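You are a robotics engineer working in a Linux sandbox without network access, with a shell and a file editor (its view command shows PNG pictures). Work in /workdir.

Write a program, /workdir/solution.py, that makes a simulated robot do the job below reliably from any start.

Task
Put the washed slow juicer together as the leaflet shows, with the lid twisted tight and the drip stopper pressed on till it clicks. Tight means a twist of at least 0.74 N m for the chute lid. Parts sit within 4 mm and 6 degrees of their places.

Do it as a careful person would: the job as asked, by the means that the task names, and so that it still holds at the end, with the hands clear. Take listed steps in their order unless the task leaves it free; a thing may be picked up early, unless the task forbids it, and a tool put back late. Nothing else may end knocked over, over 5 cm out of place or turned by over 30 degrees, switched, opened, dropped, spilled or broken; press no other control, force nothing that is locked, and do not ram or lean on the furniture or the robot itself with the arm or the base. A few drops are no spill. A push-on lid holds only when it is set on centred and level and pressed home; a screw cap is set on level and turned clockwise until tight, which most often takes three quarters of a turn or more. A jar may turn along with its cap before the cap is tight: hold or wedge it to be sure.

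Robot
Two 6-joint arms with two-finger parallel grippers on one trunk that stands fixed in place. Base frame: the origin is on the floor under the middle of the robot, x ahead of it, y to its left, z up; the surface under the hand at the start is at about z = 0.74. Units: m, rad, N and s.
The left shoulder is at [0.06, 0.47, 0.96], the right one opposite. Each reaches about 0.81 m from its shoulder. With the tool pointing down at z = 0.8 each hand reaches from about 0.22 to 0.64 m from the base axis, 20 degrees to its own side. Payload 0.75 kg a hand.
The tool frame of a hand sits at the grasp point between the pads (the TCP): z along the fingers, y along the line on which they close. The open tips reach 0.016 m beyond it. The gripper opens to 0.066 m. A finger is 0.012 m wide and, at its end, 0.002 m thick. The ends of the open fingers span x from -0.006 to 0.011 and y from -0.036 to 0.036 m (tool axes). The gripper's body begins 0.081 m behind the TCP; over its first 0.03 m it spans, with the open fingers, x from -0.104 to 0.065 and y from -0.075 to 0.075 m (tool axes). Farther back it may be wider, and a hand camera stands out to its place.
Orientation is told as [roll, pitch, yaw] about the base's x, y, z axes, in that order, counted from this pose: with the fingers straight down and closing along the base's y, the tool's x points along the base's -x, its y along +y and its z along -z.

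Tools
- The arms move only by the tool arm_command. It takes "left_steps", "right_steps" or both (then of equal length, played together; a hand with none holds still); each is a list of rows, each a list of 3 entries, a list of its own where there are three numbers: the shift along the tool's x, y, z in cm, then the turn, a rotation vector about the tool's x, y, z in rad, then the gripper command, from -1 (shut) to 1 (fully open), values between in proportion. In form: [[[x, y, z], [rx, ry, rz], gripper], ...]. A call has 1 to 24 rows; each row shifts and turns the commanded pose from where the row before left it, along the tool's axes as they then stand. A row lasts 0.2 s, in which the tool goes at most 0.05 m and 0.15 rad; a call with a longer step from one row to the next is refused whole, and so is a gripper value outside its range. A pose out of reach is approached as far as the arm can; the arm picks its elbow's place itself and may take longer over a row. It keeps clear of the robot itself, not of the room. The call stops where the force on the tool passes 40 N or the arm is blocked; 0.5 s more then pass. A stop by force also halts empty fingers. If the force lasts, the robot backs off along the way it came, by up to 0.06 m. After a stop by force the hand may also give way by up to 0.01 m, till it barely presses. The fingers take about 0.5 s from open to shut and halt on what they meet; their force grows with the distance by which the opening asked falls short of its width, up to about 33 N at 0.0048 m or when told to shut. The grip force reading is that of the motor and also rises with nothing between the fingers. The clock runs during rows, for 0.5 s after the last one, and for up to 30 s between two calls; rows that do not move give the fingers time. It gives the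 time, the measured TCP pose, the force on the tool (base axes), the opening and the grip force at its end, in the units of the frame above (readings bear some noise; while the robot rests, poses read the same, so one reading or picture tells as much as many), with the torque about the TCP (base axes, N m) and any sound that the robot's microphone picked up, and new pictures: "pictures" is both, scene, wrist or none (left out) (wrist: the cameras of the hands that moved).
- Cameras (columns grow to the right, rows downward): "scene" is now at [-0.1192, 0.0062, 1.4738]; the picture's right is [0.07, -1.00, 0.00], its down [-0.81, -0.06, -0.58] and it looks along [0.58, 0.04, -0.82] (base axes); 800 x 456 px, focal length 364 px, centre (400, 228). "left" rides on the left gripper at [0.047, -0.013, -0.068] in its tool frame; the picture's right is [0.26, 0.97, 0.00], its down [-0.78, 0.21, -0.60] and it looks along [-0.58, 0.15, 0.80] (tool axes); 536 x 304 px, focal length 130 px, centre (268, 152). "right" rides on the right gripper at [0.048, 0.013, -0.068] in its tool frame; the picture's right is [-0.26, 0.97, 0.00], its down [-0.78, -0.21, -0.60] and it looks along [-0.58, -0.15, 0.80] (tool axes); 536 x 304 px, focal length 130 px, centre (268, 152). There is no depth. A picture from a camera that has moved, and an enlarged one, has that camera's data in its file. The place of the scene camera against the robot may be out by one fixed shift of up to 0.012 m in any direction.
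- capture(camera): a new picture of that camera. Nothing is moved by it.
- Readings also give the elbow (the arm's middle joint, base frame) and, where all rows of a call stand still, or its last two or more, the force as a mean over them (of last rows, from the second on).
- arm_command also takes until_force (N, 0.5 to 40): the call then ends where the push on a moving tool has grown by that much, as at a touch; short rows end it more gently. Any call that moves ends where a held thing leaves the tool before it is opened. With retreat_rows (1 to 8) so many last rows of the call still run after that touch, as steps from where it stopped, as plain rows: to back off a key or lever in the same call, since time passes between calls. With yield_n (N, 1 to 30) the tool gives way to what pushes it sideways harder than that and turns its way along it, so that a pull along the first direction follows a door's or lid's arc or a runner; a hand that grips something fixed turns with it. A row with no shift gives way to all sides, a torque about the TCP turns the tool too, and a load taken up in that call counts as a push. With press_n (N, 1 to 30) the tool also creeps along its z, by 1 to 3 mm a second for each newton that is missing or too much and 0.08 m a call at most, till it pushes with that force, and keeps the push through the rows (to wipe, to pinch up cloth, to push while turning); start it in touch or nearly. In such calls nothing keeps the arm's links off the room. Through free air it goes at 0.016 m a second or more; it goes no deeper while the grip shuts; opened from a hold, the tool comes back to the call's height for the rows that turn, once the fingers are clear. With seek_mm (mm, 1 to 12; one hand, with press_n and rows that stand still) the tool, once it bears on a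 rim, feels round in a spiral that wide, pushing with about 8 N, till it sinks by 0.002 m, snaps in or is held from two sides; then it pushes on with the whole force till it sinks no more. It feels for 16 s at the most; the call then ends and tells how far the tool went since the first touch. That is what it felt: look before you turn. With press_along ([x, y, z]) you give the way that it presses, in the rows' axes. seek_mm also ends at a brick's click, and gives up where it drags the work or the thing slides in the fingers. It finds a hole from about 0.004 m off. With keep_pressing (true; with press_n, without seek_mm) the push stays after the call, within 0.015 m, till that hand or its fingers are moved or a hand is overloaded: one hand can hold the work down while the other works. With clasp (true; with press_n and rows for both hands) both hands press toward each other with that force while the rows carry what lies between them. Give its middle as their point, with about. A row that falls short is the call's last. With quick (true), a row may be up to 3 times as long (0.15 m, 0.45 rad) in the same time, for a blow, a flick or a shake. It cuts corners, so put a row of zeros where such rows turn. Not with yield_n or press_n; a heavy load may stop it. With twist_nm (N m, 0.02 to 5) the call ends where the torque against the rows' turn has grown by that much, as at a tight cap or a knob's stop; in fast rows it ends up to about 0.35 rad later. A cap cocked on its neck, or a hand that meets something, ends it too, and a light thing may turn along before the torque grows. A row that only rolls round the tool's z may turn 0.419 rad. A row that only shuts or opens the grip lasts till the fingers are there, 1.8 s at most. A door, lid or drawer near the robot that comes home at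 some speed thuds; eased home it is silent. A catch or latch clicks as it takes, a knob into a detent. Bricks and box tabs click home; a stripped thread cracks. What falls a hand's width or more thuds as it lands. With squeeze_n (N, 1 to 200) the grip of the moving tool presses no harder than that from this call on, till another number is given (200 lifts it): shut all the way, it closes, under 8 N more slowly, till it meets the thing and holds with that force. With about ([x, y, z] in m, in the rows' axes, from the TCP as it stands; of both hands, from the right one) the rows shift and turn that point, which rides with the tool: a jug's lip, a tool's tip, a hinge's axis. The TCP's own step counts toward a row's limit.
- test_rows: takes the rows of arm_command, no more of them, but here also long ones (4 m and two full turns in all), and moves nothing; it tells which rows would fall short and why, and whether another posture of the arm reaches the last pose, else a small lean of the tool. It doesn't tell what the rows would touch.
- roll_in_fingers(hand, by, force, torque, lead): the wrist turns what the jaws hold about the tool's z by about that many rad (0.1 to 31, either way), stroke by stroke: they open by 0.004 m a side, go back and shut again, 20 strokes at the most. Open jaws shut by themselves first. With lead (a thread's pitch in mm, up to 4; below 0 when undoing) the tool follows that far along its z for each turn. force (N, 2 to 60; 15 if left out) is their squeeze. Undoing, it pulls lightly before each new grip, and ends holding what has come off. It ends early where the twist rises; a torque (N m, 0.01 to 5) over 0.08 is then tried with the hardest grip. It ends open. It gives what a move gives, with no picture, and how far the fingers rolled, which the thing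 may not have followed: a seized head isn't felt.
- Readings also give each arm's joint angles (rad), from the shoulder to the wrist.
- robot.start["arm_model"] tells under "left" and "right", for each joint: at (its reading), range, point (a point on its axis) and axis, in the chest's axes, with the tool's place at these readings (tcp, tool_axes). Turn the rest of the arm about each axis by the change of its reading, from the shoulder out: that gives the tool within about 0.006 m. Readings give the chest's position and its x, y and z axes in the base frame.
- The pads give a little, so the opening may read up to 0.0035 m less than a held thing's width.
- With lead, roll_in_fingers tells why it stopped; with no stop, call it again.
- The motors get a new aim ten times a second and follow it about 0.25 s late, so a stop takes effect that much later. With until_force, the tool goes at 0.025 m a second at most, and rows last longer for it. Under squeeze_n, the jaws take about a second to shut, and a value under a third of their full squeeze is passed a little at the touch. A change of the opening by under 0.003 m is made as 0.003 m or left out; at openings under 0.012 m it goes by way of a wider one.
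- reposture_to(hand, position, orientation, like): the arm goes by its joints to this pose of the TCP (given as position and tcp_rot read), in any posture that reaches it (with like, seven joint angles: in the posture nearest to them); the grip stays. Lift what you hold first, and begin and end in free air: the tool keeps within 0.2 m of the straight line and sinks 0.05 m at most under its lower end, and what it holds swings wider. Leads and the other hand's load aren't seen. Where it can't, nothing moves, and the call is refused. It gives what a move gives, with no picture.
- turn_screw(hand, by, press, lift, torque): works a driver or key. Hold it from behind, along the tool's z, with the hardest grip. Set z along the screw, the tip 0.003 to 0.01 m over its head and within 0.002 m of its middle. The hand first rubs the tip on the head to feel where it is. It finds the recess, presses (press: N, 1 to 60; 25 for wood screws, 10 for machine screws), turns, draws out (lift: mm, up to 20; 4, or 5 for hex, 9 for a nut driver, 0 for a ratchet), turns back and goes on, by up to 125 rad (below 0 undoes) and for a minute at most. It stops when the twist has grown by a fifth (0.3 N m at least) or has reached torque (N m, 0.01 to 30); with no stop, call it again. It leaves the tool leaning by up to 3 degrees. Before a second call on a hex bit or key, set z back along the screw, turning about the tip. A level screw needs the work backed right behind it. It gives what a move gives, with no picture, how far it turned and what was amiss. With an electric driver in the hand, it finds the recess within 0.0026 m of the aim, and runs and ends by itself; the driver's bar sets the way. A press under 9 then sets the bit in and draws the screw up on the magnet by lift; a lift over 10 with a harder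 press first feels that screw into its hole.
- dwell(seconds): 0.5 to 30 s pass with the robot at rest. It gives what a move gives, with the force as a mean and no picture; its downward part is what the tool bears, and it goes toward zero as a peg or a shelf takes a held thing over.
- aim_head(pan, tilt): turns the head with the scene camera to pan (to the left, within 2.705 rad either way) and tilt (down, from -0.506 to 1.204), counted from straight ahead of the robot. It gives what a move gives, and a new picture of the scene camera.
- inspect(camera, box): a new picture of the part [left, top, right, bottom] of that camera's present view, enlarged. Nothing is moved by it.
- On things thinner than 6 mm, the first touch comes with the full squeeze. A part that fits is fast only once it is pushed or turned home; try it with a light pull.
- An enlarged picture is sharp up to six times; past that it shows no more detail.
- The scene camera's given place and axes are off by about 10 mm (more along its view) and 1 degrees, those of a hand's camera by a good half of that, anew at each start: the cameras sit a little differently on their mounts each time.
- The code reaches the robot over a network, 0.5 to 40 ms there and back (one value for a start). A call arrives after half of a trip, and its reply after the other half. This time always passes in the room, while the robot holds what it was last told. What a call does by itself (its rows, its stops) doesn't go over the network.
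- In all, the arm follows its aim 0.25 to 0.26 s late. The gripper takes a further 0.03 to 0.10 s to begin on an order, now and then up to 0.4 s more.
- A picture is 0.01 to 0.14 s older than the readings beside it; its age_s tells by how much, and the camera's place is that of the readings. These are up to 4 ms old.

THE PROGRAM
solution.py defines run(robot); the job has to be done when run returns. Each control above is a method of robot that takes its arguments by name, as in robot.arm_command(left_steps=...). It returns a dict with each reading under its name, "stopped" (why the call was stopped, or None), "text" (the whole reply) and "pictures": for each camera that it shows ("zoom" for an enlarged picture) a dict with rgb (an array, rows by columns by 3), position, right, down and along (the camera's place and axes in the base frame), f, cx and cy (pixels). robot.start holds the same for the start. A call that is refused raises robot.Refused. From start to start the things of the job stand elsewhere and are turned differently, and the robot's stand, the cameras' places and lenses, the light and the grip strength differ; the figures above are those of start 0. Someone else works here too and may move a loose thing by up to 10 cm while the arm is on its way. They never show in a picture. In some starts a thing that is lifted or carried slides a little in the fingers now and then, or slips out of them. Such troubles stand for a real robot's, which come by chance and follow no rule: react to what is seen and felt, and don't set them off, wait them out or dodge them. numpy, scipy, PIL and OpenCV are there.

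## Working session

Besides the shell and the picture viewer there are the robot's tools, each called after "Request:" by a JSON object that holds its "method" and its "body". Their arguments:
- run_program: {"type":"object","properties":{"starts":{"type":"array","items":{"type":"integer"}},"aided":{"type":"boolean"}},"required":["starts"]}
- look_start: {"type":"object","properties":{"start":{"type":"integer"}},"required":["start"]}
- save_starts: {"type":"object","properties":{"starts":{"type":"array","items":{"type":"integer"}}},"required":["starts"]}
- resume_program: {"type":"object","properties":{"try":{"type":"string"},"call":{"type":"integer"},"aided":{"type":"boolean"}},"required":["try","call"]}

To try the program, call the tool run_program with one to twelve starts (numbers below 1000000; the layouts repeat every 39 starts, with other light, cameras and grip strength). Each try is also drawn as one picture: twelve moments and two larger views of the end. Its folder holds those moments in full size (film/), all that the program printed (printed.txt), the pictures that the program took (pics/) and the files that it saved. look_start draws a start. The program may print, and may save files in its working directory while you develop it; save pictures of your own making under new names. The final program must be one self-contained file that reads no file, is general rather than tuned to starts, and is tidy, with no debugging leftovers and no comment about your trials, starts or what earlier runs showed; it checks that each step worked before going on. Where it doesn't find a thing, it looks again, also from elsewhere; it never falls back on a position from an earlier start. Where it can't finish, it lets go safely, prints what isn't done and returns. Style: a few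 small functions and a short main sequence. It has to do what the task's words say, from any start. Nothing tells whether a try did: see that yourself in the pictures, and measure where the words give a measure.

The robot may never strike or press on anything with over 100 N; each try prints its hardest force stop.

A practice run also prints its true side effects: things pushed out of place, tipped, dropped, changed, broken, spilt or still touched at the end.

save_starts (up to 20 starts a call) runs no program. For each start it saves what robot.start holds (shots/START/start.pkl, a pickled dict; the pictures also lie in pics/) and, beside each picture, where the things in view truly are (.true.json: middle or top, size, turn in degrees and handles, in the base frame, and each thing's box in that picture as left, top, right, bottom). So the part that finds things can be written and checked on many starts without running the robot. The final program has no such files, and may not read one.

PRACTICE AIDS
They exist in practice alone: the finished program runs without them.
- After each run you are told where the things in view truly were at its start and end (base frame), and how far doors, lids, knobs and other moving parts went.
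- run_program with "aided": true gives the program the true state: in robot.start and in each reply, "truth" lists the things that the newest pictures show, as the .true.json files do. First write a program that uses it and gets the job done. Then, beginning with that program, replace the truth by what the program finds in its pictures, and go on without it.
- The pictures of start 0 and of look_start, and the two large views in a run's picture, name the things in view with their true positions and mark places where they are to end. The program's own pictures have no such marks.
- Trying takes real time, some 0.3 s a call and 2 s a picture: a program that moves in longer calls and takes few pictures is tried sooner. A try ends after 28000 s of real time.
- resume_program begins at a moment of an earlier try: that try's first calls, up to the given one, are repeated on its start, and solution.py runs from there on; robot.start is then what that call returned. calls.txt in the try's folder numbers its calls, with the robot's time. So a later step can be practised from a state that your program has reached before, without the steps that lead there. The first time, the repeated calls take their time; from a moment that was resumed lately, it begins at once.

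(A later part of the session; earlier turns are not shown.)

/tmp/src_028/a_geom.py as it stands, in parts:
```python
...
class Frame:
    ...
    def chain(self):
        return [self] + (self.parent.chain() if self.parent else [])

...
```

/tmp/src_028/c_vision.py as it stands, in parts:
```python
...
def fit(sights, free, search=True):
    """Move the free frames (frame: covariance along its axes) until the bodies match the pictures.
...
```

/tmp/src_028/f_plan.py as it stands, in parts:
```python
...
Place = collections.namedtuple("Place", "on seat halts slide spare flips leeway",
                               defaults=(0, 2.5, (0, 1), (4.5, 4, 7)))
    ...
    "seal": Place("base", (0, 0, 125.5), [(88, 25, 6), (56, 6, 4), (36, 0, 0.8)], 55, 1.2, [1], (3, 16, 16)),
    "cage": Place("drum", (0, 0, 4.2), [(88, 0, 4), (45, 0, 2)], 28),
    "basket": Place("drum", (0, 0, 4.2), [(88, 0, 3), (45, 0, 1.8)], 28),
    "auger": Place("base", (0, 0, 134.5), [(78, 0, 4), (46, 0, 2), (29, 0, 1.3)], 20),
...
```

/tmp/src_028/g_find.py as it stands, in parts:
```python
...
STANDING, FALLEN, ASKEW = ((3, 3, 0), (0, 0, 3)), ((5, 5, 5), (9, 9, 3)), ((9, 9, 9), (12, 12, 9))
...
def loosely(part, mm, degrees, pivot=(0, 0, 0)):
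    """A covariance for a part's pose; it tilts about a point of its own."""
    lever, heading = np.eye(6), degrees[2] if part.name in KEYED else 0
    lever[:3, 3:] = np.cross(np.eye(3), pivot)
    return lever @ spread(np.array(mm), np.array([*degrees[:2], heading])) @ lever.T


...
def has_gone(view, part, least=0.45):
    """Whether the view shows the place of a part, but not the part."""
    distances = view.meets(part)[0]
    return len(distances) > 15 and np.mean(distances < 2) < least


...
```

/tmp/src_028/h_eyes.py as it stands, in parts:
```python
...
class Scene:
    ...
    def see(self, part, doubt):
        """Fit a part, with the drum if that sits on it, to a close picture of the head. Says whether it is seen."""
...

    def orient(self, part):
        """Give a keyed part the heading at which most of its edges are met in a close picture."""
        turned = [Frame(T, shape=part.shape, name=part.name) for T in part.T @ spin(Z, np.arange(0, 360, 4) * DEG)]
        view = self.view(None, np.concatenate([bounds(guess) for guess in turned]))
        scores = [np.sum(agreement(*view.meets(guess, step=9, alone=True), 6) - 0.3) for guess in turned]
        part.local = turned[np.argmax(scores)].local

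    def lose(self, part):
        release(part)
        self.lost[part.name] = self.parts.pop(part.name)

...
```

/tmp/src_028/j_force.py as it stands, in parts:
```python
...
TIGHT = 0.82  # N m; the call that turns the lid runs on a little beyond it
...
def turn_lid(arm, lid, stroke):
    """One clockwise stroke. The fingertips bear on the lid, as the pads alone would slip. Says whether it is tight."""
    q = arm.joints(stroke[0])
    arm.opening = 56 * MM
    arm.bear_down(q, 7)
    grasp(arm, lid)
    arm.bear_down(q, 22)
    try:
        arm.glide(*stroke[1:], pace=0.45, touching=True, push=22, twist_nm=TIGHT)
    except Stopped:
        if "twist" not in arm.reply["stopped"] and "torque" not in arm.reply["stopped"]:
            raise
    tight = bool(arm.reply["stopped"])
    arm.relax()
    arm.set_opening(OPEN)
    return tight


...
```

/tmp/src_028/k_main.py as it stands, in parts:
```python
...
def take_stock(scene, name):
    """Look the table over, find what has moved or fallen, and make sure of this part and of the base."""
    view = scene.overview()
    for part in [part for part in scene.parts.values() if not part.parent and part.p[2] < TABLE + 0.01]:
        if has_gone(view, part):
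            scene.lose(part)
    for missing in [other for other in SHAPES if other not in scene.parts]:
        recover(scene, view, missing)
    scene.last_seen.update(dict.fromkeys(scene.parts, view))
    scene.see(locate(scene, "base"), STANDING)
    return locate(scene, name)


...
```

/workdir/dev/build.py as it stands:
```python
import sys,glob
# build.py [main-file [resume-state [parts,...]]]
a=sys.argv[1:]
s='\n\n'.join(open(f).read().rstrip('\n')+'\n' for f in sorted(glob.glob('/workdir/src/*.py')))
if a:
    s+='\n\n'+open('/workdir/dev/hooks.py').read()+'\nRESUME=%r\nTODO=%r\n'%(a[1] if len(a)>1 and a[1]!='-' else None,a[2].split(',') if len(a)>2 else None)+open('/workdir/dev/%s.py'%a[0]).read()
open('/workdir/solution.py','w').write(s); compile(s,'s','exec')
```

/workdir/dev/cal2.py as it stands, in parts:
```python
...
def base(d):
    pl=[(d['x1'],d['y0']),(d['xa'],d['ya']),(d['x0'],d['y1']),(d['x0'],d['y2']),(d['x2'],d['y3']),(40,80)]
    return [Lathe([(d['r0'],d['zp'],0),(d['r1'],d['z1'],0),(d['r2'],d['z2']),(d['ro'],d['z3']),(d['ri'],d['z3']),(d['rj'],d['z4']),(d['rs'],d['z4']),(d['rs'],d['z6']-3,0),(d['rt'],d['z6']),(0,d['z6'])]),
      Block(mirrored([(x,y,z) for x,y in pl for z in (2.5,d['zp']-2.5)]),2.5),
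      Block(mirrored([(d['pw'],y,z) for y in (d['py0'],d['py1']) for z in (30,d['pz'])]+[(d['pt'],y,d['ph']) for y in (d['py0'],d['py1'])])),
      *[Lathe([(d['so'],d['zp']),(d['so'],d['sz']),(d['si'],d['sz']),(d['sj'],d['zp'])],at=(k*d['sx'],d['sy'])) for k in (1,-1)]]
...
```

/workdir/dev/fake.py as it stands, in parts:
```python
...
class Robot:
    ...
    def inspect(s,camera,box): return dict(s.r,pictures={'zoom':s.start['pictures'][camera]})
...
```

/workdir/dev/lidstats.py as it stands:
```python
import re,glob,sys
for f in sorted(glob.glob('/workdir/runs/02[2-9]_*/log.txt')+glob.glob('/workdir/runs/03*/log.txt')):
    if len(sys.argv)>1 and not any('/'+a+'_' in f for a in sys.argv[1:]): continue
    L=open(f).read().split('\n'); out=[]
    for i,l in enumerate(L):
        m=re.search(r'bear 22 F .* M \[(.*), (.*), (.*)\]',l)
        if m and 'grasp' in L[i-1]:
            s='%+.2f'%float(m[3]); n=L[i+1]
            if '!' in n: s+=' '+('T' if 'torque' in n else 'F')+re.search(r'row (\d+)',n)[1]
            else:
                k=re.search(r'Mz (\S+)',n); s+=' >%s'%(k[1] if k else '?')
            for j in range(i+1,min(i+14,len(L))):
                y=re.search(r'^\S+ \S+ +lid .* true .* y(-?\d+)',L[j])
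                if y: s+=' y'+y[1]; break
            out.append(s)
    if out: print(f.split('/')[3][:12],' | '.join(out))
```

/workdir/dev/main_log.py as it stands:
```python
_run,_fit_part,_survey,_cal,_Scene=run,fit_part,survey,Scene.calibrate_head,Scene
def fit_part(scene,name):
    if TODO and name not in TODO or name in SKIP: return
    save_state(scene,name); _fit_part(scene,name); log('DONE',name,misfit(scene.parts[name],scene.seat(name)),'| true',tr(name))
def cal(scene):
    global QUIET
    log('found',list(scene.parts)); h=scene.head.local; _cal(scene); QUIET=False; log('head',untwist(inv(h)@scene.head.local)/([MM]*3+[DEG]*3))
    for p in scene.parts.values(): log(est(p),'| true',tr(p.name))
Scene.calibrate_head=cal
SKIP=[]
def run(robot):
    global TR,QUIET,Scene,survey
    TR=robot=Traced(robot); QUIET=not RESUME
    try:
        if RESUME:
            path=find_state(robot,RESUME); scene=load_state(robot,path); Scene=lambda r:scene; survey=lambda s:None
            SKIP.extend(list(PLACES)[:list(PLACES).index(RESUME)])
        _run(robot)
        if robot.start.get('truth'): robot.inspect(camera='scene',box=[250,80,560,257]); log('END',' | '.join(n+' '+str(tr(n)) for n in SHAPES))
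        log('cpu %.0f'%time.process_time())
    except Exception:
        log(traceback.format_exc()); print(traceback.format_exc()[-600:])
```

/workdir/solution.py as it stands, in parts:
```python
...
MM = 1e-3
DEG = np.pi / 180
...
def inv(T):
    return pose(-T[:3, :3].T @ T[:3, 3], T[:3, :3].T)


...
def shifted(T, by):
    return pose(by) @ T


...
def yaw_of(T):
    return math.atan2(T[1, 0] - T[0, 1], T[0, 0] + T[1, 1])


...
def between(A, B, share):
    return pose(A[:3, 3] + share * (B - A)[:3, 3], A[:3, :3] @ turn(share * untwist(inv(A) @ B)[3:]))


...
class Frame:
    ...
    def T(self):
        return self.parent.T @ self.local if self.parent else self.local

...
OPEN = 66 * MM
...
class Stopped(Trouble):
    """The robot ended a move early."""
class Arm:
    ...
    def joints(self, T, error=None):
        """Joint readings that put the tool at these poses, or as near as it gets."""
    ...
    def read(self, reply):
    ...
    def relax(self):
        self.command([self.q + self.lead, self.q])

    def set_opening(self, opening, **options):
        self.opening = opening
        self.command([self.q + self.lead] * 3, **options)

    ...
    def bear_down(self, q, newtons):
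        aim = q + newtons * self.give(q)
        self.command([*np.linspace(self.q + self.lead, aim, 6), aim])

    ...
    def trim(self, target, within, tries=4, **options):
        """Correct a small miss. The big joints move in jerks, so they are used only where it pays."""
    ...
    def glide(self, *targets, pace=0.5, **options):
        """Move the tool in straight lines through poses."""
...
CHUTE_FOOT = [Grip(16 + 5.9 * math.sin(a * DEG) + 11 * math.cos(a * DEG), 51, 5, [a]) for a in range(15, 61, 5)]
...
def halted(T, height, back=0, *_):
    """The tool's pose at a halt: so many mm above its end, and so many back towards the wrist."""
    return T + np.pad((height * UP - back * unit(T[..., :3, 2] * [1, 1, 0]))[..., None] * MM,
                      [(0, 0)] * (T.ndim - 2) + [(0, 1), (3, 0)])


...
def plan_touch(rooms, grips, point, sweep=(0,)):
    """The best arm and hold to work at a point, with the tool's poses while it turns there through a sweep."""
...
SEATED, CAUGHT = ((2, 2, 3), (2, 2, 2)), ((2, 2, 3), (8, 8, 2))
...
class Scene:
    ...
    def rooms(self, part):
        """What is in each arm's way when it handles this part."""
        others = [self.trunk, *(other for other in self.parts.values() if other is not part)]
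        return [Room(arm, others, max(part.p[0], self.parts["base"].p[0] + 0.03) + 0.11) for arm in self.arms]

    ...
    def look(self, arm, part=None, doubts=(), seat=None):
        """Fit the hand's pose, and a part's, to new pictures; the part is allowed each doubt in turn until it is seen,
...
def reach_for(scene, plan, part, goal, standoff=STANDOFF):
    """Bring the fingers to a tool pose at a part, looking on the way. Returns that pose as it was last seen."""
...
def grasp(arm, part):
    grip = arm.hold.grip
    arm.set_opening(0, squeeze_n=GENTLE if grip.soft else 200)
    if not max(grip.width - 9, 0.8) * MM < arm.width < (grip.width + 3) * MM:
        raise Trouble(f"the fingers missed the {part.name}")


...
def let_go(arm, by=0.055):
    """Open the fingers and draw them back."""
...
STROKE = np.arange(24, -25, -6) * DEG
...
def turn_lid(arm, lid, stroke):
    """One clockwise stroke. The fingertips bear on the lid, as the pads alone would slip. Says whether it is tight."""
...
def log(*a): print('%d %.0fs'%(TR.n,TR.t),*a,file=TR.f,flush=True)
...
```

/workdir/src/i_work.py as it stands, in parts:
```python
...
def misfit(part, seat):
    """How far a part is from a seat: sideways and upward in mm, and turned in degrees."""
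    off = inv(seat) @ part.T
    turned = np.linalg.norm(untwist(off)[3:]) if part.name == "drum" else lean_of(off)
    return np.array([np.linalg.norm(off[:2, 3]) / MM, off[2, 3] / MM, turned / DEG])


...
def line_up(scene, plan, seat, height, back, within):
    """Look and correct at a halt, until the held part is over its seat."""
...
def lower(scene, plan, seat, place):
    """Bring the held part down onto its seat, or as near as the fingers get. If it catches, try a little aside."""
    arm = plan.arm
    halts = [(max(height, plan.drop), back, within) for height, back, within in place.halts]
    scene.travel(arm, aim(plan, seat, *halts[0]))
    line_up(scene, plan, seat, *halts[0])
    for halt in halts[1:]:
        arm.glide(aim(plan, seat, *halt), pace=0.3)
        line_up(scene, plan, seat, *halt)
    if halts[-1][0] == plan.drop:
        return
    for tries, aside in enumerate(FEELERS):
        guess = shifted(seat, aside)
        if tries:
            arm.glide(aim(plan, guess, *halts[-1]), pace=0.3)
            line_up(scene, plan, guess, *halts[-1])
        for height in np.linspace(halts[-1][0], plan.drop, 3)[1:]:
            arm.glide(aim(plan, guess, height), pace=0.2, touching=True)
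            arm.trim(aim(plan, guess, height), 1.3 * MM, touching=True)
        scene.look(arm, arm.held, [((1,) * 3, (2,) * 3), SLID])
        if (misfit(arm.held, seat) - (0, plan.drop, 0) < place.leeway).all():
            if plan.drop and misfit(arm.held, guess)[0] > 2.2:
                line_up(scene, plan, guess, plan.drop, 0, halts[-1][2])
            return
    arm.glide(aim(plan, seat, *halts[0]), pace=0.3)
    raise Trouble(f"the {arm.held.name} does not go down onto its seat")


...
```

```bash
cd /workdir && cat > dev/main_twist.py <<'E'
exec(open('/workdir/dev/main_log.py').read())
def peek(tag,arm,start):
    TR.inspect(camera='scene',box=[330,60,490,151]); T=TR.truth
    log('TW',tag,'hand %.1f'%(yaw_of(arm.hand.T@inv(start))/DEG),'Mz',arm.reply[arm.name+'_moment'][2],'F',np.array(arm.reply[arm.name+'_contact_force']),'lid',T['lid']['yaw'],T['lid']['foot_top_z'],'drum',T['drum']['yaw'],'base',T['base']['yaw'])
def slow(arm,lid,stroke,tag,limit):
    q=arm.joints(stroke[0]); arm.opening=56*MM; arm.bear_down(q,7); grasp(arm,lid); arm.bear_down(q,22); peek(tag,arm,stroke[0])
    try:
        for A,B in zip(stroke,stroke[1:]):
            for s in (.5,1):
                arm.glide(between(A,B,s),pace=0.3,touching=True,push=22); peek(tag,arm,stroke[0])
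                if abs(arm.reply[arm.name+'_moment'][2])>limit: raise Stopped('limit')
    except Stopped as e: log('TW stop',e)
    arm.relax(); arm.set_opening(OPEN); peek(tag+' open',arm,stroke[0])
def twist_lid(scene):
    lid = scene.parts["lid"]
    plan = plan_touch(scene.rooms(lid), CHUTE_FOOT, lid.p, STROKE)
    arm, stroke = plan.arm, shifted(plan.take, -lid.p)
    arm.opening = OPEN
    reach_for(scene, plan, lid, halted(plan.take[0], 4), 0.08)
    for k in range(4):
        if k==0: peek('0',arm,stroke[0]); turn_lid(arm, lid, shifted(stroke, lid.p)); peek('0',arm,stroke[0])
        else: slow(arm,lid,shifted(stroke, lid.p),str(k),1.3 if k<2 else 1.75)
        over = halted(shifted(stroke, lid.p), 4)
        if k==3: break
        arm.glide(*over[np.abs(arm.joints(over) - arm.q).sum(1).argmin()::-1], pace=0.8)
        scene.look(arm, lid, [SEATED])
        arm.trim(halted(shifted(stroke[0], lid.p), 4), 1.2 * MM)
    arm.glide(*over[np.abs(arm.joints(over) - arm.q).sum(1).argmin():], pace=0.8)
    scene.look(arm, lid, [SEATED])
    slow(arm,lid,shifted(stroke, lid.p)[::-1],'undo',1.75)
    let_go(arm,0.08)
    raise KeyError('end of experiment')
E
python3 - <<'E'
s=open('/workdir/dev/main_twist.py').read().replace("exec(open('/workdir/dev/main_log.py').read())",open('/workdir/dev/main_log.py').read())
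open('/workdir/dev/main_twist.py','w').write(s)
E
python3 dev/build.py main_twist lid lid && python3 -c "import ast;ast.parse(open('solution.py').read())"; grep -n "STATE lid" runs/028_start127/log.txt runs/028_start132/log.txt | cut -c1-60; sed -n 507,508p runs/028_start127/calls.txt; sed -n 435,436p runs/028_start132/calls.txt
```

```text
runs/028_start127/log.txt:594:507 498s STATE lid {'arm_comma
runs/028_start132/log.txt:584:435 469s STATE lid {'arm_comma
507 498.8 s inspect
508 499.2 s inspect
435 469.3 s inspect
436 469.8 s inspect
```

Request:
{"method": "resume_program", "body": {"try": "028_start127", "call": 507, "aided": true}}

```text
start 127: the program ran to its end; ended at 614 s after 99 calls; force stops 0; side effects: none; picture: runs/029_start127/film.png
truly, at the start (base frame, m): juicer motor base middle [0.521, 0.011, 0.831], turned -99.0 degrees; juice beaker middle [0.418, -0.174, 0.782], turned 54.0 degrees; pulp pot middle [0.296, -0.112, 0.782], turned 136.0 degrees; froth sieve middle [0.265, -0.325, 0.753], turned -7.0 degrees; juicer drum middle [0.523, 0.263, 0.78], turned -90.0 degrees; shaft seal middle [0.267, 0.169, 0.745], turned -42.0 degrees; wiper cage middle [0.528, 0.496, 0.773], turned 17.0 degrees; strainer basket middle [0.342, 0.353, 0.774], turned 40.0 degrees; juicer auger middle [0.642, -0.406, 0.778], turned 38.0 degrees; fruit hopper middle [0.389, -0.329, 0.763], turned 71.0 degrees; fruit pusher middle [0.502, -0.329, 0.786], turned 87.0 degrees; drip stopper middle [0.362, 0.195, 0.749], turned -20.0 degrees; chute lid middle [0.669, -0.243, 0.777], turned -120.0 degrees
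truly, at the end (base frame, m): juicer motor base middle [0.521, 0.011, 0.831], turned -99.0 degrees; juice beaker middle [0.469, 0.089, 0.794], turned -68.0 degrees; pulp pot middle [0.449, -0.048, 0.794], turned 122.0 degrees; froth sieve middle [0.468, 0.088, 0.836], turned 123.0 degrees; juicer drum middle [0.535, 0.008, 0.9], turned -99.0 degrees; shaft seal middle [0.545, 0.008, 0.871], turned 122.0 degrees; strainer basket middle [0.545, 0.006, 0.9], turned 147.0 degrees; fruit hopper middle [0.389, -0.329, 0.763], turned 71.0 degrees; fruit pusher middle [0.502, -0.329, 0.786], turned 87.0 degrees; drip stopper middle [0.481, 0.078, 0.895], turned -34.0 degrees; chute lid middle [0.545, 0.008, 0.965], turned 147.0 degrees
The juicer is put together.
```

Request:
{"method": "resume_program", "body": {"try": "028_start132", "call": 435, "aided": true}}

```text
start 132: the program ran to its end; ended at 565 s after 74 calls; force stops 0; side effects: none; picture: runs/030_start132/film.png
truly, at the start (base frame, m): juicer motor base middle [0.413, 0.003, 0.831], turned -93.0 degrees; juice beaker middle [0.342, -0.164, 0.782], turned -90.0 degrees; pulp pot middle [0.359, -0.257, 0.782], turned 88.0 degrees; froth sieve middle [0.239, -0.141, 0.753], turned -80.0 degrees; juicer drum middle [0.43, 0.253, 0.78], turned -127.0 degrees; shaft seal middle [0.242, 0.185, 0.745], turned -59.0 degrees; wiper cage middle [0.517, 0.491, 0.773], turned 71.0 degrees; strainer basket middle [0.358, 0.498, 0.774], turned 168.0 degrees; juicer auger middle [0.672, -0.289, 0.778], turned -87.0 degrees; fruit hopper middle [0.483, -0.481, 0.763], turned 16.0 degrees; fruit pusher middle [0.219, -0.332, 0.786], turned 0.0 degrees; drip stopper middle [0.275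, 0.299, 0.749], turned 142.0 degrees; chute lid middle [0.525, -0.242, 0.777], turned 59.0 degrees
truly, at the end (base frame, m): juicer motor base middle [0.413, 0.003, 0.831], turned -93.0 degrees; juice beaker middle [0.352, 0.076, 0.794], turned 176.0 degrees; pulp pot middle [0.347, -0.065, 0.795], turned 102.0 degrees; froth sieve middle [0.354, 0.076, 0.836], turned 175.0 degrees; juicer drum middle [0.427, 0.0, 0.9], turned -92.0 degrees; shaft seal middle [0.437, 0.001, 0.871], turned 65.0 degrees; wiper cage middle [0.438, 0.002, 0.899], turned 48.0 degrees; strainer basket middle [0.438, 0.002, 0.9], turned 51.0 degrees; fruit hopper middle [0.483, -0.481, 0.763], turned 16.0 degrees; fruit pusher middle [0.219, -0.332, 0.786], turned 0.0 degrees; drip stopper middle [0.365, 0.064, 0.895], turned 41.0 degrees; chute lid middle [0.437, 0.002, 0.965], turned -40.0 degrees
The juicer is put together.
```

```bash
cd /workdir && echo "FASTEN['lid']=twist_lid" >> dev/main_twist.py && python3 dev/build.py main_twist lid lid; python3 dev/lidstats.py 029 030
```

```text
029_start127 +0.15 >0.27 y-168 | -0.33 >0.94 y146 | +0.05 T6 y147 | +0.08 T4
030_start132 -0.19 >0.25 y3 | -0.06 T17 y-42 | -0.06 T9
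```

Request:
{"method": "resume_program", "body": {"try": "028_start127", "call": 507, "aided": true}}

```text
start 127: the program ran to its end; ended at 695 s after 226 calls; force stops 1, the hardest at 40 N; side effects: none; picture: runs/031_start127/film.png
truly, at the start (base frame, m): juicer motor base middle [0.521, 0.011, 0.831], turned -99.0 degrees; juice beaker middle [0.418, -0.174, 0.782], turned 54.0 degrees; pulp pot middle [0.296, -0.112, 0.782], turned 136.0 degrees; froth sieve middle [0.265, -0.325, 0.753], turned -7.0 degrees; juicer drum middle [0.523, 0.263, 0.78], turned -90.0 degrees; shaft seal middle [0.267, 0.169, 0.745], turned -42.0 degrees; wiper cage middle [0.528, 0.496, 0.773], turned 17.0 degrees; strainer basket middle [0.342, 0.353, 0.774], turned 40.0 degrees; juicer auger middle [0.642, -0.406, 0.778], turned 38.0 degrees; fruit hopper middle [0.389, -0.329, 0.763], turned 71.0 degrees; fruit pusher middle [0.502, -0.329, 0.786], turned 87.0 degrees; drip stopper middle [0.362, 0.195, 0.749], turned -20.0 degrees; chute lid middle [0.669, -0.243, 0.777], turned -120.0 degrees
truly, at the end (base frame, m): juicer motor base middle [0.531, 0.021, 0.831], turned -109.0 degrees; juice beaker middle [0.492, 0.107, 0.794], turned -77.0 degrees; pulp pot middle [0.45, -0.024, 0.794], turned 112.0 degrees; froth sieve middle [0.491, 0.106, 0.836], turned 114.0 degrees; juicer drum middle [0.544, 0.013, 0.9], turned -107.0 degrees; fruit hopper middle [0.389, -0.329, 0.763], turned 71.0 degrees; fruit pusher middle [0.502, -0.329, 0.786], turned 87.0 degrees; drip stopper middle [0.501, 0.091, 0.895], turned -42.0 degrees; chute lid middle [0.554, 0.012, 0.966], turned 171.0 degrees
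e "solution.py", line 1860, in run
    _run(robot)
    ~~~~^^^^^^^
  File "solution.py", line 1718, in run
    fit_part(scene, steps[0])
    ~~~~~~~~^^^^^^^^^^^^^^^^^
  File "solution.py", line 1846, in fit_part
    save_state(scene,name); _fit_part(scene,name); log('DONE',name,misfit(scene.parts[name],scene.seat(name)),'| true',tr(name))
                            ~~~~~~~~~^^^^^^^^^^^^
  File "solution.py", line 1702, in fit_part
    FASTEN[name](scene)
    ~~~~~~~~~~~~^^^^^^^
  File "solution.py", line 1896, in twist_lid
    raise KeyError('end of experiment')
KeyError: 'end of experiment'
```

Request:
{"method": "resume_program", "body": {"try": "028_start132", "call": 435, "aided": true}}

```text
start 132: the program ran to its end; ended at 665 s after 210 calls; force stops 1, the hardest at 40 N; side effects: none; picture: runs/032_start132/film.png
truly, at the start (base frame, m): juicer motor base middle [0.413, 0.003, 0.831], turned -93.0 degrees; juice beaker middle [0.342, -0.164, 0.782], turned -90.0 degrees; pulp pot middle [0.359, -0.257, 0.782], turned 88.0 degrees; froth sieve middle [0.239, -0.141, 0.753], turned -80.0 degrees; juicer drum middle [0.43, 0.253, 0.78], turned -127.0 degrees; shaft seal middle [0.242, 0.185, 0.745], turned -59.0 degrees; wiper cage middle [0.517, 0.491, 0.773], turned 71.0 degrees; strainer basket middle [0.358, 0.498, 0.774], turned 168.0 degrees; juicer auger middle [0.672, -0.289, 0.778], turned -87.0 degrees; fruit hopper middle [0.483, -0.481, 0.763], turned 16.0 degrees; fruit pusher middle [0.219, -0.332, 0.786], turned 0.0 degrees; drip stopper middle [0.275, 0.299, 0.749], turned 142.0 degrees; chute lid middle [0.525, -0.242, 0.777], turned 59.0 degrees
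truly, at the end (base frame, m): juicer motor base middle [0.422, 0.013, 0.831], turned -103.0 degrees; juice beaker middle [0.374, 0.095, 0.794], turned 166.0 degrees; pulp pot middle [0.345, -0.042, 0.794], turned 92.0 degrees; froth sieve middle [0.376, 0.096, 0.836], turned 165.0 degrees; juicer drum middle [0.435, 0.008, 0.9], turned -102.0 degrees; fruit hopper middle [0.483, -0.481, 0.763], turned 16.0 degrees; fruit pusher middle [0.219, -0.332, 0.786], turned 0.0 degrees; drip stopper middle [0.384, 0.081, 0.895], turned 32.0 degrees; chute lid middle [0.445, 0.008, 0.966], turned -10.0 degrees
e "solution.py", line 1860, in run
    _run(robot)
    ~~~~^^^^^^^
  File "solution.py", line 1718, in run
    fit_part(scene, steps[0])
    ~~~~~~~~^^^^^^^^^^^^^^^^^
  File "solution.py", line 1846, in fit_part
    save_state(scene,name); _fit_part(scene,name); log('DONE',name,misfit(scene.parts[name],scene.seat(name)),'| true',tr(name))
                            ~~~~~~~~~^^^^^^^^^^^^
  File "solution.py", line 1702, in fit_part
    FASTEN[name](scene)
    ~~~~~~~~~~~~^^^^^^^
  File "solution.py", line 1896, in twist_lid
    raise KeyError('end of experiment')
KeyError: 'end of experiment'
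```

```bash
cd /workdir && for r in 031_start127 032_start132; do echo $r; grep " TW " runs/$r/log.txt | cut -d' ' -f4- | cut -c1-150; done
```

```text
031_start127
0 hand 0.4 Mz 0.04 F [-6.1  6.8 -3.8] lid -122.0 [0.93, 1.005] drum -98.0 base -99.0
0 hand -48.3 Mz -0.02 F [-13.6  11.2  -2.9] lid -170.0 [0.929, 1.004] drum -98.0 base -99.0
1 hand -0.1 Mz 0.05 F [ 2.2 -1.6 26.1] lid -168.0 [0.929, 1.004] drum -98.0 base -99.0
1 hand -3.0 Mz 0.24 F [ 11.8 -13.2  25.6] lid -171.0 [0.929, 1.004] drum -98.0 base -99.0
1 hand -6.1 Mz 0.21 F [ 10.8 -11.8  25.5] lid -174.0 [0.929, 1.004] drum -98.0 base -99.0
1 hand -8.9 Mz 0.22 F [ 10.1 -12.1  26.4] lid -176.0 [0.929, 1.004] drum -98.0 base -99.0
1 hand -11.5 Mz 0.2 F [  9.2 -11.9  25.7] lid -179.0 [0.929, 1.004] drum -98.0 base -99.0
1 hand -14.8 Mz 0.2 F [ 6.  -7.9 24.7] lid 178.0 [0.929, 1.004] drum -98.0 base -99.0
1 hand -17.7 Mz 0.25 F [ 12.1 -12.6  26.1] lid 175.0 [0.929, 1.004] drum -98.0 base -99.0
1 hand -20.5 Mz 0.33 F [ 13.3 -13.8  24.5] lid 172.0 [0.928, 1.004] drum -99.0 base -99.0
1 hand -23.4 Mz 0.4 F [-10.8   8.7  21.9] lid 169.0 [0.928, 1.003] drum -99.0 base -99.0
1 hand -26.6 Mz 0.48 F [-9.4  7.9 23.6] lid 166.0 [0.928, 1.003] drum -99.0 base -99.0
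1 hand -29.5 Mz 0.59 F [-6.8  5.6 23.6] lid 163.0 [0.928, 1.003] drum -99.0 base -99.0
1 hand -32.5 Mz 0.71 F [-14.9  11.8  22.7] lid 160.0 [0.928, 1.003] drum -99.0 base -99.0
1 hand -35.3 Mz 0.79 F [-6.7  3.6 24. ] lid 158.0 [0.928, 1.003] drum -99.0 base -99.0
1 hand -38.2 Mz 0.91 F [-15.6  10.4  22.5] lid 155.0 [0.928, 1.003] drum -99.0 base -99.0
1 hand -41.1 Mz 0.94 F [-15.7  10.3  23.2] lid 153.0 [0.928, 1.003] drum -100.0 base -99.0
1 hand -44.4 Mz 0.56 F [-15.7  10.3  21.6] lid 151.0 [0.928, 1.003] drum -100.0 base -99.0
1 hand -47.4 Mz 0.94 F [-16.5   8.8  22.7] lid 151.0 [0.928, 1.003] drum -100.0 base -99.0
1 open hand -47.7 Mz 0.09 F [-11.8   8.6  -2.5] lid 151.0 [0.928, 1.003] drum -100.0 base -99.0
2 hand -0.2 Mz 0.08 F [ 1.9 -1.2 24.5] lid 151.0 [0.928, 1.003] drum -100.0 base -99.0
2 hand -2.5 Mz 0.82 F [  9.  -11.6  26.1] lid 150.0 [0.928, 1.003] drum -100.0 base -99.0
2 hand -5.4 Mz 0.91 F [  8.6 -11.3  27.7] lid 150.0 [0.928, 1.003] drum -100.0 base -99.0
2 hand -8.2 Mz 0.84 F [-12.8  10.6  27.8] lid 148.0 [0.928, 1.003] drum -100.0 base -99.0
2 hand -11.1 Mz 0.93 F [ 6.7 -9.8 27.2] lid 147.0 [0.928, 1.003] drum -100.0 base -99.0
2 hand -14.0 Mz 1.24 F [-9.5  5.2 30.8] lid 146.0 [0.928, 1.003] drum -100.0 base -99.0
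2 hand -17.2 Mz 0.95 F [-11.1   9.5  31.3] lid 145.0 [0.928, 1.003] drum -101.0 base -99.0
2 hand -20.3 Mz 0.58 F [-9.4  7.  31.6] lid 145.0 [0.928, 1.003] drum -101.0 base -100.0
2 hand -23.5 Mz 0.44 F [-19.5  17.8  25.6] lid 145.0 [0.928, 1.003] drum -101.0 base -100.0
2 hand -26.1 Mz 0.92 F [-18.7  15.8  25. ] lid 145.0 [0.928, 1.003] drum -101.0 base -100.0
2 hand -28.8 Mz 1.74 F [-20.1  15.   24.6] lid 144.0 [0.928, 1.003] drum -102.0 base -100.0
2 hand -31.9 Mz 1.39 F [-21.5  16.6  24.7] lid 143.0 [0.928, 1.003] drum -103.0 base -101.0
2 hand -34.7 Mz 1.62 F [-18.5  13.3  26.5] lid 142.0 [0.928, 1.003] drum -104.0 base -102.0
2 hand -37.6 Mz 1.35 F [-21.8  16.6  25.8] lid 142.0 [0.928, 1.003] drum -104.0 base -102.0
2 hand -41.2 Mz 1.01 F [-19.3  14.7  26.7] lid 142.0 [0.928, 1.003] drum -104.0 base -102.0
2 hand -44.0 Mz 0.98 F [-20.   16.   27.2] lid 142.0 [0.928, 1.003] drum -104.0 base -102.0
2 hand -47.1 Mz 0.81 F [-19.9  14.6  25.8] lid 142.0 [0.928, 1.003] drum -104.0 base -102.0
2 open hand -47.2 Mz 0.03 F [-1.1  0.4  0.8] lid 143.0 [0.928, 1.003] drum -104.0 base -102.0
3 hand 0.1 Mz 0.25 F [-3.2  3.2 23.6] lid 143.0 [0.928, 1.003] drum -103.0 base -102.0
3 hand -2.0 Mz 1.25 F [  7.3 -12.4  27.4] lid 142.0 [0.928, 1.003] drum -104.0 base -102.0
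3 hand -4.9 Mz 1.24 F [ 2.7 -7.1 27.3] lid 142.0 [0.928, 1.003] drum -104.0 base -102.0
3 hand -7.7 Mz 1.08 F [ 2.2 -7.4 28. ] lid 142.0 [0.928, 1.003] drum -104.0 base -102.0
3 hand -10.9 Mz 1.13 F [-3.6 -0.9 34.5] lid 142.0 [0.928, 1.003] drum -104.0 base -102.0
3 hand -13.6 Mz 1.32 F [-11.4   7.4  34.6] lid 141.0 [0.928, 1.003] drum -105.0 base -103.0
3 hand -16.8 Mz 0.67 F [-5.1  3.4 36.4] lid 140.0 [0.928, 1.003] drum -106.0 base -105.0
3 hand -19.6 Mz 0.62 F [-2.6  1.4 36.6] lid 138.0 [0.928, 1.003] drum -108.0 base -107.0
3 hand -22.7 Mz 1.29 F [-15.5  12.2  27.2] lid 137.0 [0.928, 1.003] drum -109.0 base -108.0
stop the left arm was stopped: stopped in row 5 (left hand): the force on the tool passed its limit at 40 N (the readings are from after the stop); th
3 open hand -25.9 Mz 0.0 F [ 3.  -3.   1.7] lid 136.0 [0.928, 1.003] drum -110.0 base -109.0
undo hand -0.0 Mz -0.17 F [ 3.7 -3.  27.3] lid 138.0 [0.928, 1.003] drum -108.0 base -109.0
undo hand 2.3 Mz -0.88 F [12.5 -7.8 28.8] lid 138.0 [0.928, 1.003] drum -108.0 base -109.0
undo hand 5.1 Mz -0.76 F [ 8.8 -2.8 30.7] lid 138.0 [0.928, 1.003] drum -108.0 base -109.0
undo hand 8.0 Mz -0.92 F [ 8.6 -2.6 29.3] lid 139.0 [0.928, 1.003] drum -107.0 base -109.0
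undo hand 11.0 Mz -0.97 F [ 6.4 -0.6 29.7] lid 140.0 [0.928, 1.003] drum -107.0 base -109.0
undo hand 14.0 Mz -0.89 F [ 5.6 -0.5 30.5] lid 140.0 [0.928, 1.003] drum -107.0 base -109.0
undo hand 16.8 Mz -0.96 F [-0.8  2.4 29.2] lid 141.0 [0.928, 1.003] drum -107.0 base -109.0
undo hand 20.1 Mz -1.02 F [-3.   7.3 35.6] lid 144.0 [0.928, 1.003] drum -107.0 base -109.0
undo hand 23.2 Mz -0.86 F [ 7.3 -2.4 30. ] lid 147.0 [0.928, 1.003] drum -107.0 base -109.0
undo hand 26.6 Mz -0.78 F [-18.6  19.1  25.1] lid 150.0 [0.928, 1.003] drum -107.0 base -109.0
undo hand 29.3 Mz -0.75 F [ 0.1  1.5 37.3] lid 153.0 [0.928, 1.003] drum -107.0 base -109.0
undo hand 32.5 Mz -0.58 F [-5.3  7.7 31.3] lid 156.0 [0.928, 1.003] drum -107.0 base -109.0
undo hand 35.6 Mz -0.51 F [-17.5  20.6  26. ] lid 159.0 [0.928, 1.003] drum -107.0 base -109.0
undo hand 38.8 Mz -0.45 F [-18.5  19.4  25.6] lid 162.0 [0.928, 1.004] drum -107.0 base -109.0
undo hand 41.9 Mz -0.35 F [-18.   20.   25.2] lid 165.0 [0.928, 1.004] drum -107.0 base -109.0
undo hand 44.5 Mz -0.28 F [-17.2  19.6  24.6] lid 168.0 [0.929, 1.004] drum -107.0 base -109.0
undo hand 47.8 Mz -0.26 F [-17.1  20.8  25.9] lid 171.0 [0.929, 1.004] drum -107.0 base -109.0
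undo open hand 47.9 Mz 0.0 F [-2.5  3.7 -0.3] lid 171.0 [0.929, 1.004] drum -107.0 base -109.0
032_start132
0 hand -0.3 Mz 0.09 F [ 3.6 -6.2  3.1] lid 48.0 [0.93, 1.005] drum -94.0 base -93.0
0 hand -47.8 Mz 0.08 F [ 3.8 -5.4  1.5] lid 1.0 [0.929, 1.004] drum -94.0 base -93.0
1 hand 0.2 Mz -0.25 F [-5.8  9.6 20.9] lid 2.0 [0.929, 1.004] drum -94.0 base -93.0
1 hand -2.3 Mz 0.26 F [ 2.8 -4.3 23.1] lid 0.0 [0.929, 1.004] drum -94.0 base -93.0
1 hand -5.3 Mz 0.24 F [  7.7 -12.8  26.2] lid -3.0 [0.929, 1.004] drum -94.0 base -93.0
1 hand -8.3 Mz 0.22 F [  8.6 -12.1  27.1] lid -6.0 [0.929, 1.004] drum -94.0 base -93.0
1 hand -11.5 Mz 0.21 F [  8.9 -13.2  26.4] lid -9.0 [0.929, 1.004] drum -94.0 base -93.0
1 hand -14.4 Mz 0.24 F [  7.3 -11.9  25. ] lid -12.0 [0.929, 1.004] drum -94.0 base -93.0
1 hand -17.3 Mz 0.24 F [-0.3 -1.6 20.9] lid -15.0 [0.929, 1.004] drum -94.0 base -93.0
1 hand -20.3 Mz 0.38 F [ 2.4 -4.3 22.2] lid -18.0 [0.928, 1.003] drum -94.0 base -93.0
1 hand -23.1 Mz 0.43 F [-7.6  9.6 22.6] lid -21.0 [0.928, 1.003] drum -94.0 base -93.0
1 hand -26.0 Mz 0.55 F [-9.5 10.2 22.5] lid -24.0 [0.928, 1.003] drum -94.0 base -93.0
1 hand -29.1 Mz 0.61 F [ 3.6 -6.3 21.9] lid -27.0 [0.928, 1.003] drum -94.0 base -93.0
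1 hand -31.6 Mz 0.67 F [ 6.5 -9.6 25.9] lid -29.0 [0.928, 1.003] drum -94.0 base -93.0
1 hand -34.4 Mz 0.82 F [-8.4  7.4 22.1] lid -32.0 [0.928, 1.003] drum -94.0 base -93.0
1 hand -37.1 Mz 0.91 F [-9.9  8.6 21.5] lid -35.0 [0.928, 1.003] drum -94.0 base -93.0
1 hand -40.2 Mz 0.99 F [-10.9   9.3  22.8] lid -38.0 [0.928, 1.003] drum -94.0 base -93.0
1 hand -43.4 Mz 0.96 F [-11.7  11.   22.7] lid -41.0 [0.928, 1.003] drum -94.0 base -93.0
1 hand -45.9 Mz 1.28 F [-4.7  1.1 26.3] lid -42.0 [0.928, 1.003] drum -94.0 base -93.0
1 open hand -46.0 Mz -0.09 F [ 3.4 -3.7  0.7] lid -42.0 [0.928, 1.003] drum -94.0 base -93.0
2 hand -0.1 Mz -0.16 F [ 4.2 -5.1 26.4] lid -42.0 [0.928, 1.003] drum -94.0 base -93.0
2 hand -2.4 Mz 0.67 F [  8.7 -13.3  25.8] lid -42.0 [0.928, 1.003] drum -94.0 base -93.0
2 hand -4.3 Mz 1.28 F [  6.6 -12.   26.2] lid -42.0 [0.928, 1.003] drum -94.0 base -93.0
2 hand -7.1 Mz 1.23 F [  3.7 -10.2  27.9] lid -42.0 [0.928, 1.003] drum -94.0 base -93.0
2 hand -10.3 Mz 1.15 F [ 2.4 -8.8 28.7] lid -42.0 [0.928, 1.003] drum -94.0 base -93.0
2 hand -12.7 Mz 1.52 F [-3.8 -1.  36.5] lid -42.0 [0.928, 1.003] drum -94.0 base -93.0
2 hand -16.1 Mz 1.3 F [-0.4 -3.6 28.5] lid -42.0 [0.928, 1.003] drum -94.0 base -93.0
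2 hand -18.9 Mz 1.31 F [-12.6  10.2  29.6] lid -42.0 [0.928, 1.003] drum -94.0 base -93.0
2 hand -22.3 Mz 1.01 F [-17.2  17.2  29.8] lid -43.0 [0.928, 1.003] drum -94.0 base -93.0
2 hand -25.4 Mz 0.98 F [-3.9  2.4 39.3] lid -43.0 [0.928, 1.003] drum -95.0 base -94.0
2 hand -28.4 Mz 0.83 F [-5.1  6.1 36.9] lid -45.0 [0.928, 1.003] drum -97.0 base -95.0
2 hand -31.1 Mz 0.94 F [-13.7  16.3  29.1] lid -45.0 [0.928, 1.003] drum -97.0 base -96.0
2 hand -34.5 Mz 0.83 F [-8.4 10.2 32.3] lid -45.0 [0.928, 1.003] drum -97.0 base -96.0
2 hand -37.1 Mz 0.98 F [-12.4  15.5  27.8] lid -45.0 [0.928, 1.003] drum -97.0 base -96.0
2 hand -39.5 Mz 1.51 F [-11.2  10.6  28. ] lid -45.0 [0.928, 1.003] drum -97.0 base -96.0
2 hand -42.7 Mz 1.5 F [-18.8  20.8  26. ] lid -47.0 [0.928, 1.003] drum -99.0 base -97.0
2 hand -45.2 Mz 1.52 F [-12.2  13.6  29.6] lid -48.0 [0.928, 1.003] drum -100.0 base -98.0
2 open hand -45.4 Mz 0.04 F [ 3.8 -5.1  1.1] lid -48.0 [0.928, 1.003] drum -100.0 base -98.0
3 hand -0.2 Mz -0.18 F [ 0.6 -0.5 25.6] lid -48.0 [0.928, 1.003] drum -100.0 base -98.0
3 hand -1.9 Mz 0.6 F [-1.   0.1 21.9] lid -48.0 [0.928, 1.003] drum -100.0 base -98.0
3 hand -5.0 Mz 0.74 F [ 5.1 -9.6 27. ] lid -48.0 [0.928, 1.003] drum -100.0 base -98.0
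3 hand -7.7 Mz 0.85 F [ 0.9 -5.1 27.3] lid -48.0 [0.928, 1.003] drum -100.0 base -98.0
3 hand -10.2 Mz 1.25 F [ 0.9 -6.3 28.5] lid -48.0 [0.928, 1.003] drum -100.0 base -98.0
3 hand -13.1 Mz 1.38 F [-16.6  16.9  24.6] lid -48.0 [0.928, 1.003] drum -100.0 base -98.0
3 hand -16.1 Mz 1.41 F [-6.   2.8 29.9] lid -48.0 [0.928, 1.003] drum -100.0 base -98.0
3 hand -19.0 Mz 1.47 F [-16.8  16.3  29. ] lid -48.0 [0.928, 1.003] drum -100.0 base -99.0
3 hand -22.0 Mz 1.37 F [-13.3  11.2  31.4] lid -50.0 [0.928, 1.003] drum -102.0 base -100.0
3 hand -24.6 Mz 1.43 F [-14.   13.2  33. ] lid -51.0 [0.928, 1.003] drum -103.0 base -102.0
stop the left arm was stopped: stopped in row 5 (left hand): the force on the tool passed its limit at 40 N (the readings are from after the stop); th
3 open hand -28.3 Mz 0.03 F [-1.3  1.5 -0.3] lid -52.0 [0.928, 1.003] drum -104.0 base -103.0
undo hand -0.0 Mz 0.17 F [-8.1  8.2 21.5] lid -52.0 [0.928, 1.003] drum -104.0 base -103.0
undo hand 2.0 Mz -0.55 F [ 9.6 -9.2 26.5] lid -51.0 [0.928, 1.003] drum -103.0 base -103.0
undo hand 5.0 Mz -0.83 F [ 9.2 -7.2 26.1] lid -51.0 [0.928, 1.003] drum -103.0 base -103.0
undo hand 7.2 Mz -0.98 F [ 7.1 -4.8 26.1] lid -49.0 [0.928, 1.003] drum -102.0 base -103.0
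undo hand 10.1 Mz -0.96 F [ 0.6  1.6 22.3] lid -47.0 [0.928, 1.003] drum -102.0 base -103.0
undo hand 13.4 Mz -1.0 F [ 4.  -1.3 23.2] lid -44.0 [0.928, 1.003] drum -102.0 base -103.0
undo hand 16.3 Mz -0.91 F [-4.2  7.7 27.4] lid -41.0 [0.928, 1.003] drum -102.0 base -103.0
undo hand 19.6 Mz -0.81 F [-3.5  6.4 24.8] lid -38.0 [0.928, 1.003] drum -102.0 base -103.0
undo hand 22.5 Mz -0.73 F [-10.3  14.7  22.9] lid -35.0 [0.928, 1.003] drum -102.0 base -103.0
undo hand 25.6 Mz -0.6 F [-0.7  2.6 22.5] lid -32.0 [0.928, 1.003] drum -102.0 base -103.0
undo hand 29.1 Mz -0.53 F [-8.4 13.7 22.1] lid -28.0 [0.928, 1.003] drum -102.0 base -103.0
undo hand 31.6 Mz -0.41 F [-3.5  6.2 28.2] lid -26.0 [0.928, 1.004] drum -102.0 base -103.0
undo hand 35.4 Mz -0.3 F [ 3.2 -2.4 33. ] lid -22.0 [0.929, 1.004] drum -102.0 base -103.0
undo hand 38.3 Mz -0.24 F [ 7.1 -7.1 34.7] lid -19.0 [0.929, 1.004] drum -102.0 base -103.0
undo hand 41.3 Mz -0.31 F [-7.8 11.2 23.5] lid -16.0 [0.929, 1.004] drum -102.0 base -103.0
undo hand 44.6 Mz -0.32 F [-9.  14.6 23. ] lid -13.0 [0.929, 1.004] drum -102.0 base -103.0
undo hand 46.9 Mz -0.31 F [-5.7  9.5 24. ] lid -11.0 [0.929, 1.004] drum -102.0 base -103.0
undo open hand 46.9 Mz 0.11 F [ 5.2 -6.8  2.7] lid -10.0 [0.929, 1.004] drum -102.0 base -103.0
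```

```bash
cd /workdir && python3 - <<'E'
import re
def sub(f,a,b):
    s=open(f).read(); assert s.count(a)==1,(f,a,s.count(a)); open(f,'w').write(s.replace(a,b))
sub('src/f_plan.py','''    "cage": Place("drum", (0, 0, 4.2), [(88, 0, 4), (45, 0, 2)], 28),
    "basket": Place("drum", (0, 0, 4.2), [(88, 0, 3), (45, 0, 1.8)], 28),''','''    "cage": Place("drum", (0, 0, 4.2), [(88, 0, 4), (45, 0, 2), (0, 0, 2)], 28),
    "basket": Place("cage", (0, 0, 0), [(88, 0, 3), (45, 0, 1.8), (0, 0, 0.8)], 28),''')
sub('src/i_work.py','''            if plan.drop and misfit(arm.held, guess)[0] > 2.2:
                line_up(scene, plan, guess, plan.drop, 0, halts[-1][2])
            return''','''            return''')
sub('src/j_force.py','''    arm.bear_down(q, 22)
    try:
        arm.glide(*stroke[1:], pace=0.45, touching=True, push=22, twist_nm=TIGHT)
    except Stopped:
        if "twist" not in arm.reply["stopped"] and "torque" not in arm.reply["stopped"]:''','''    arm.bear_down(q, 22)
    preload = np.clip(arm.reply[arm.name + "_moment"][2] - 0.2, 0, 0.25)  # beyond the joints' friction
    try:
        arm.glide(*stroke[1:], pace=0.45, touching=True, push=22, twist_nm=float(TIGHT - preload))
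    except Stopped:
        if "torque" not in arm.reply["stopped"]:''')
sub('src/h_eyes.py','''    def orient(self, part):''','''    def track(self, view, base):
        """Follow the base, with all that sits on it, to where it has been pushed. Says whether it is seen there."""
        before, riders = base.local, [part for part in self.parts.values() if base in part.chain()]
        for mm in (12, 50, 50, 50):
            for share in (1, 0.2):
                fit([(view, riders)], {base: loosely(base, (share * mm, share * mm, 0), (0, 0, 10))})
            if not has_gone(view, base) and self.see(base, STANDING):
                return True
            base.local = before
        return False

    def orient(self, part):''')
sub('src/k_main.py','''        if has_gone(view, part):
            scene.lose(part)''','''        if has_gone(view, part) and not (part.name == "base" and scene.track(view, part)):
            scene.lose(part)''')
E
cat dev/lib.py | head -40; ls runs/028_start117/pics | sed -n 1,12p; cat dev/picsof.py; grep -n "^549 \|^550 \|^464 \|^465 " runs/028_start117/raw.txt | cut -c1-200
```

```text
import sys,pickle,glob,os,time; sys.path.insert(0,'/workdir/dev')
from show import sheet
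import util
for _f in sorted(glob.glob('/workdir/src/*.py')): exec(compile(open(_f).read(),_f,'exec'))
np.set_printoptions(precision=2,suppress=True,linewidth=170)
def camT(P):
    R=np.c_[P['right'],P['down'],P['along']]; u,_,v=np.linalg.svd(R); return pose(P['position'],u@v)
def overlay(view,bodies,k=1,crop=True,pad=25,step=5):
    im=cv2.resize(view.rgb,None,fx=k,fy=k,interpolation=cv2.INTER_CUBIC); U=[]
    for b in bodies:
        p,t=view.outline(b,bodies,step)
        if not len(p): continue
        uv=view.project(p); d=view.misses(uv,view.normals(p,t))[1]; U.append(uv)
        for (u,v),e in zip(uv,d): cv2.circle(im,(int(((u+.5)*k-.5)*16),int(((v+.5)*k-.5)*16)),10,(0,255,0) if e<1.3 else (255,0,255),-1,cv2.LINE_AA,4)
    if crop and U:
        U=np.concatenate(U)*k; a=np.maximum(U.min(0)-pad,0).astype(int); b=(U.max(0)+pad).astype(int); im=im[a[1]:b[1],a[0]:b[0]]
    return np.ascontiguousarray(im)
def fitsize(im,w,h=None):
    s=min(w/im.shape[1],(h or w)/im.shape[0]); return cv2.resize(im,None,fx=s,fy=s,interpolation=cv2.INTER_AREA if s<1 else cv2.INTER_CUBIC)
000_left.json
000_left.png
000_right.json
000_right.png
000_scene.json
000_scene.png
004_scene.json
004_scene.png
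005_zoom.json
005_zoom.png
006_zoom.json
006_zoom.png
from lib import *
import json,re
def calls(run):
    "call number -> (kind, args text, readings dict, picture dict)"
    out={};cur=None
    for l in open(f'/workdir/runs/{run}/raw.txt'):
        m=re.match(r'(\d+) (\w+) (\{.*)',l)
        if m: cur=out[int(m.group(1))]=dict(kind=m.group(2),args=m.group(3)); continue
        m=re.match(r' ?([\w ]+): (\[.*\]|[-\d.]+)$',l.strip())
        if m and cur is not None: cur[m.group(1)]=json.loads(m.group(2))
    files=sorted(glob.glob(f'/workdir/runs/{run}/pics/*_zoom.png'),key=lambda f:int(os.path.basename(f).split('_')[0]))
    ins=[n for n in out if out[n]['kind']=='inspect']
    assert len(files)==len(ins),(len(files),len(ins))
    for n,f in zip(ins,files): out[n]['file']=f
    return out
def picture(c):
    P=json.load(open(c['file'][:-3]+'json')); P['rgb']=cv2.imread(c['file'])[...,::-1].copy(); return P
def reading(C,n,hand):
    while hand+'_position' not in C[n]: n-=1
    r=C[n]; return pose(r[hand+'_position'],Rotation.from_euler('xyz',r[hand+'_tcp_rot']).as_matrix())@DOWN, r[hand+'_grip_width'], r[hand+'_grip_force']
class Squashed:
    def __init__(self, piece, factors): self.piece, self.factors, self.surface = piece, np.array(factors), piece.surface
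    def edges(self, eye, spacing):
        points, tangents = self.piece.edges(eye / self.factors, spacing)
        return [p * self.factors for p in points], [unit(t * self.factors) for t in tangents]
    def hides(self, eye, points): return self.piece.hides(eye / self.factors, points / self.factors)
5047:464 inspect {'camera': 'scene', 'box': [0, 114.0, 400.0, 342.0]} 
5049:465 inspect {'camera': 'scene', 'box': [400.0, 114.0, 800.0, 342.0]} 
6345:549 inspect {'camera': 'scene', 'box': [0, 114.0, 400.0, 342.0]} 
6347:550 inspect {'camera': 'scene', 'box': [400.0, 114.0, 800.0, 342.0]} 
```

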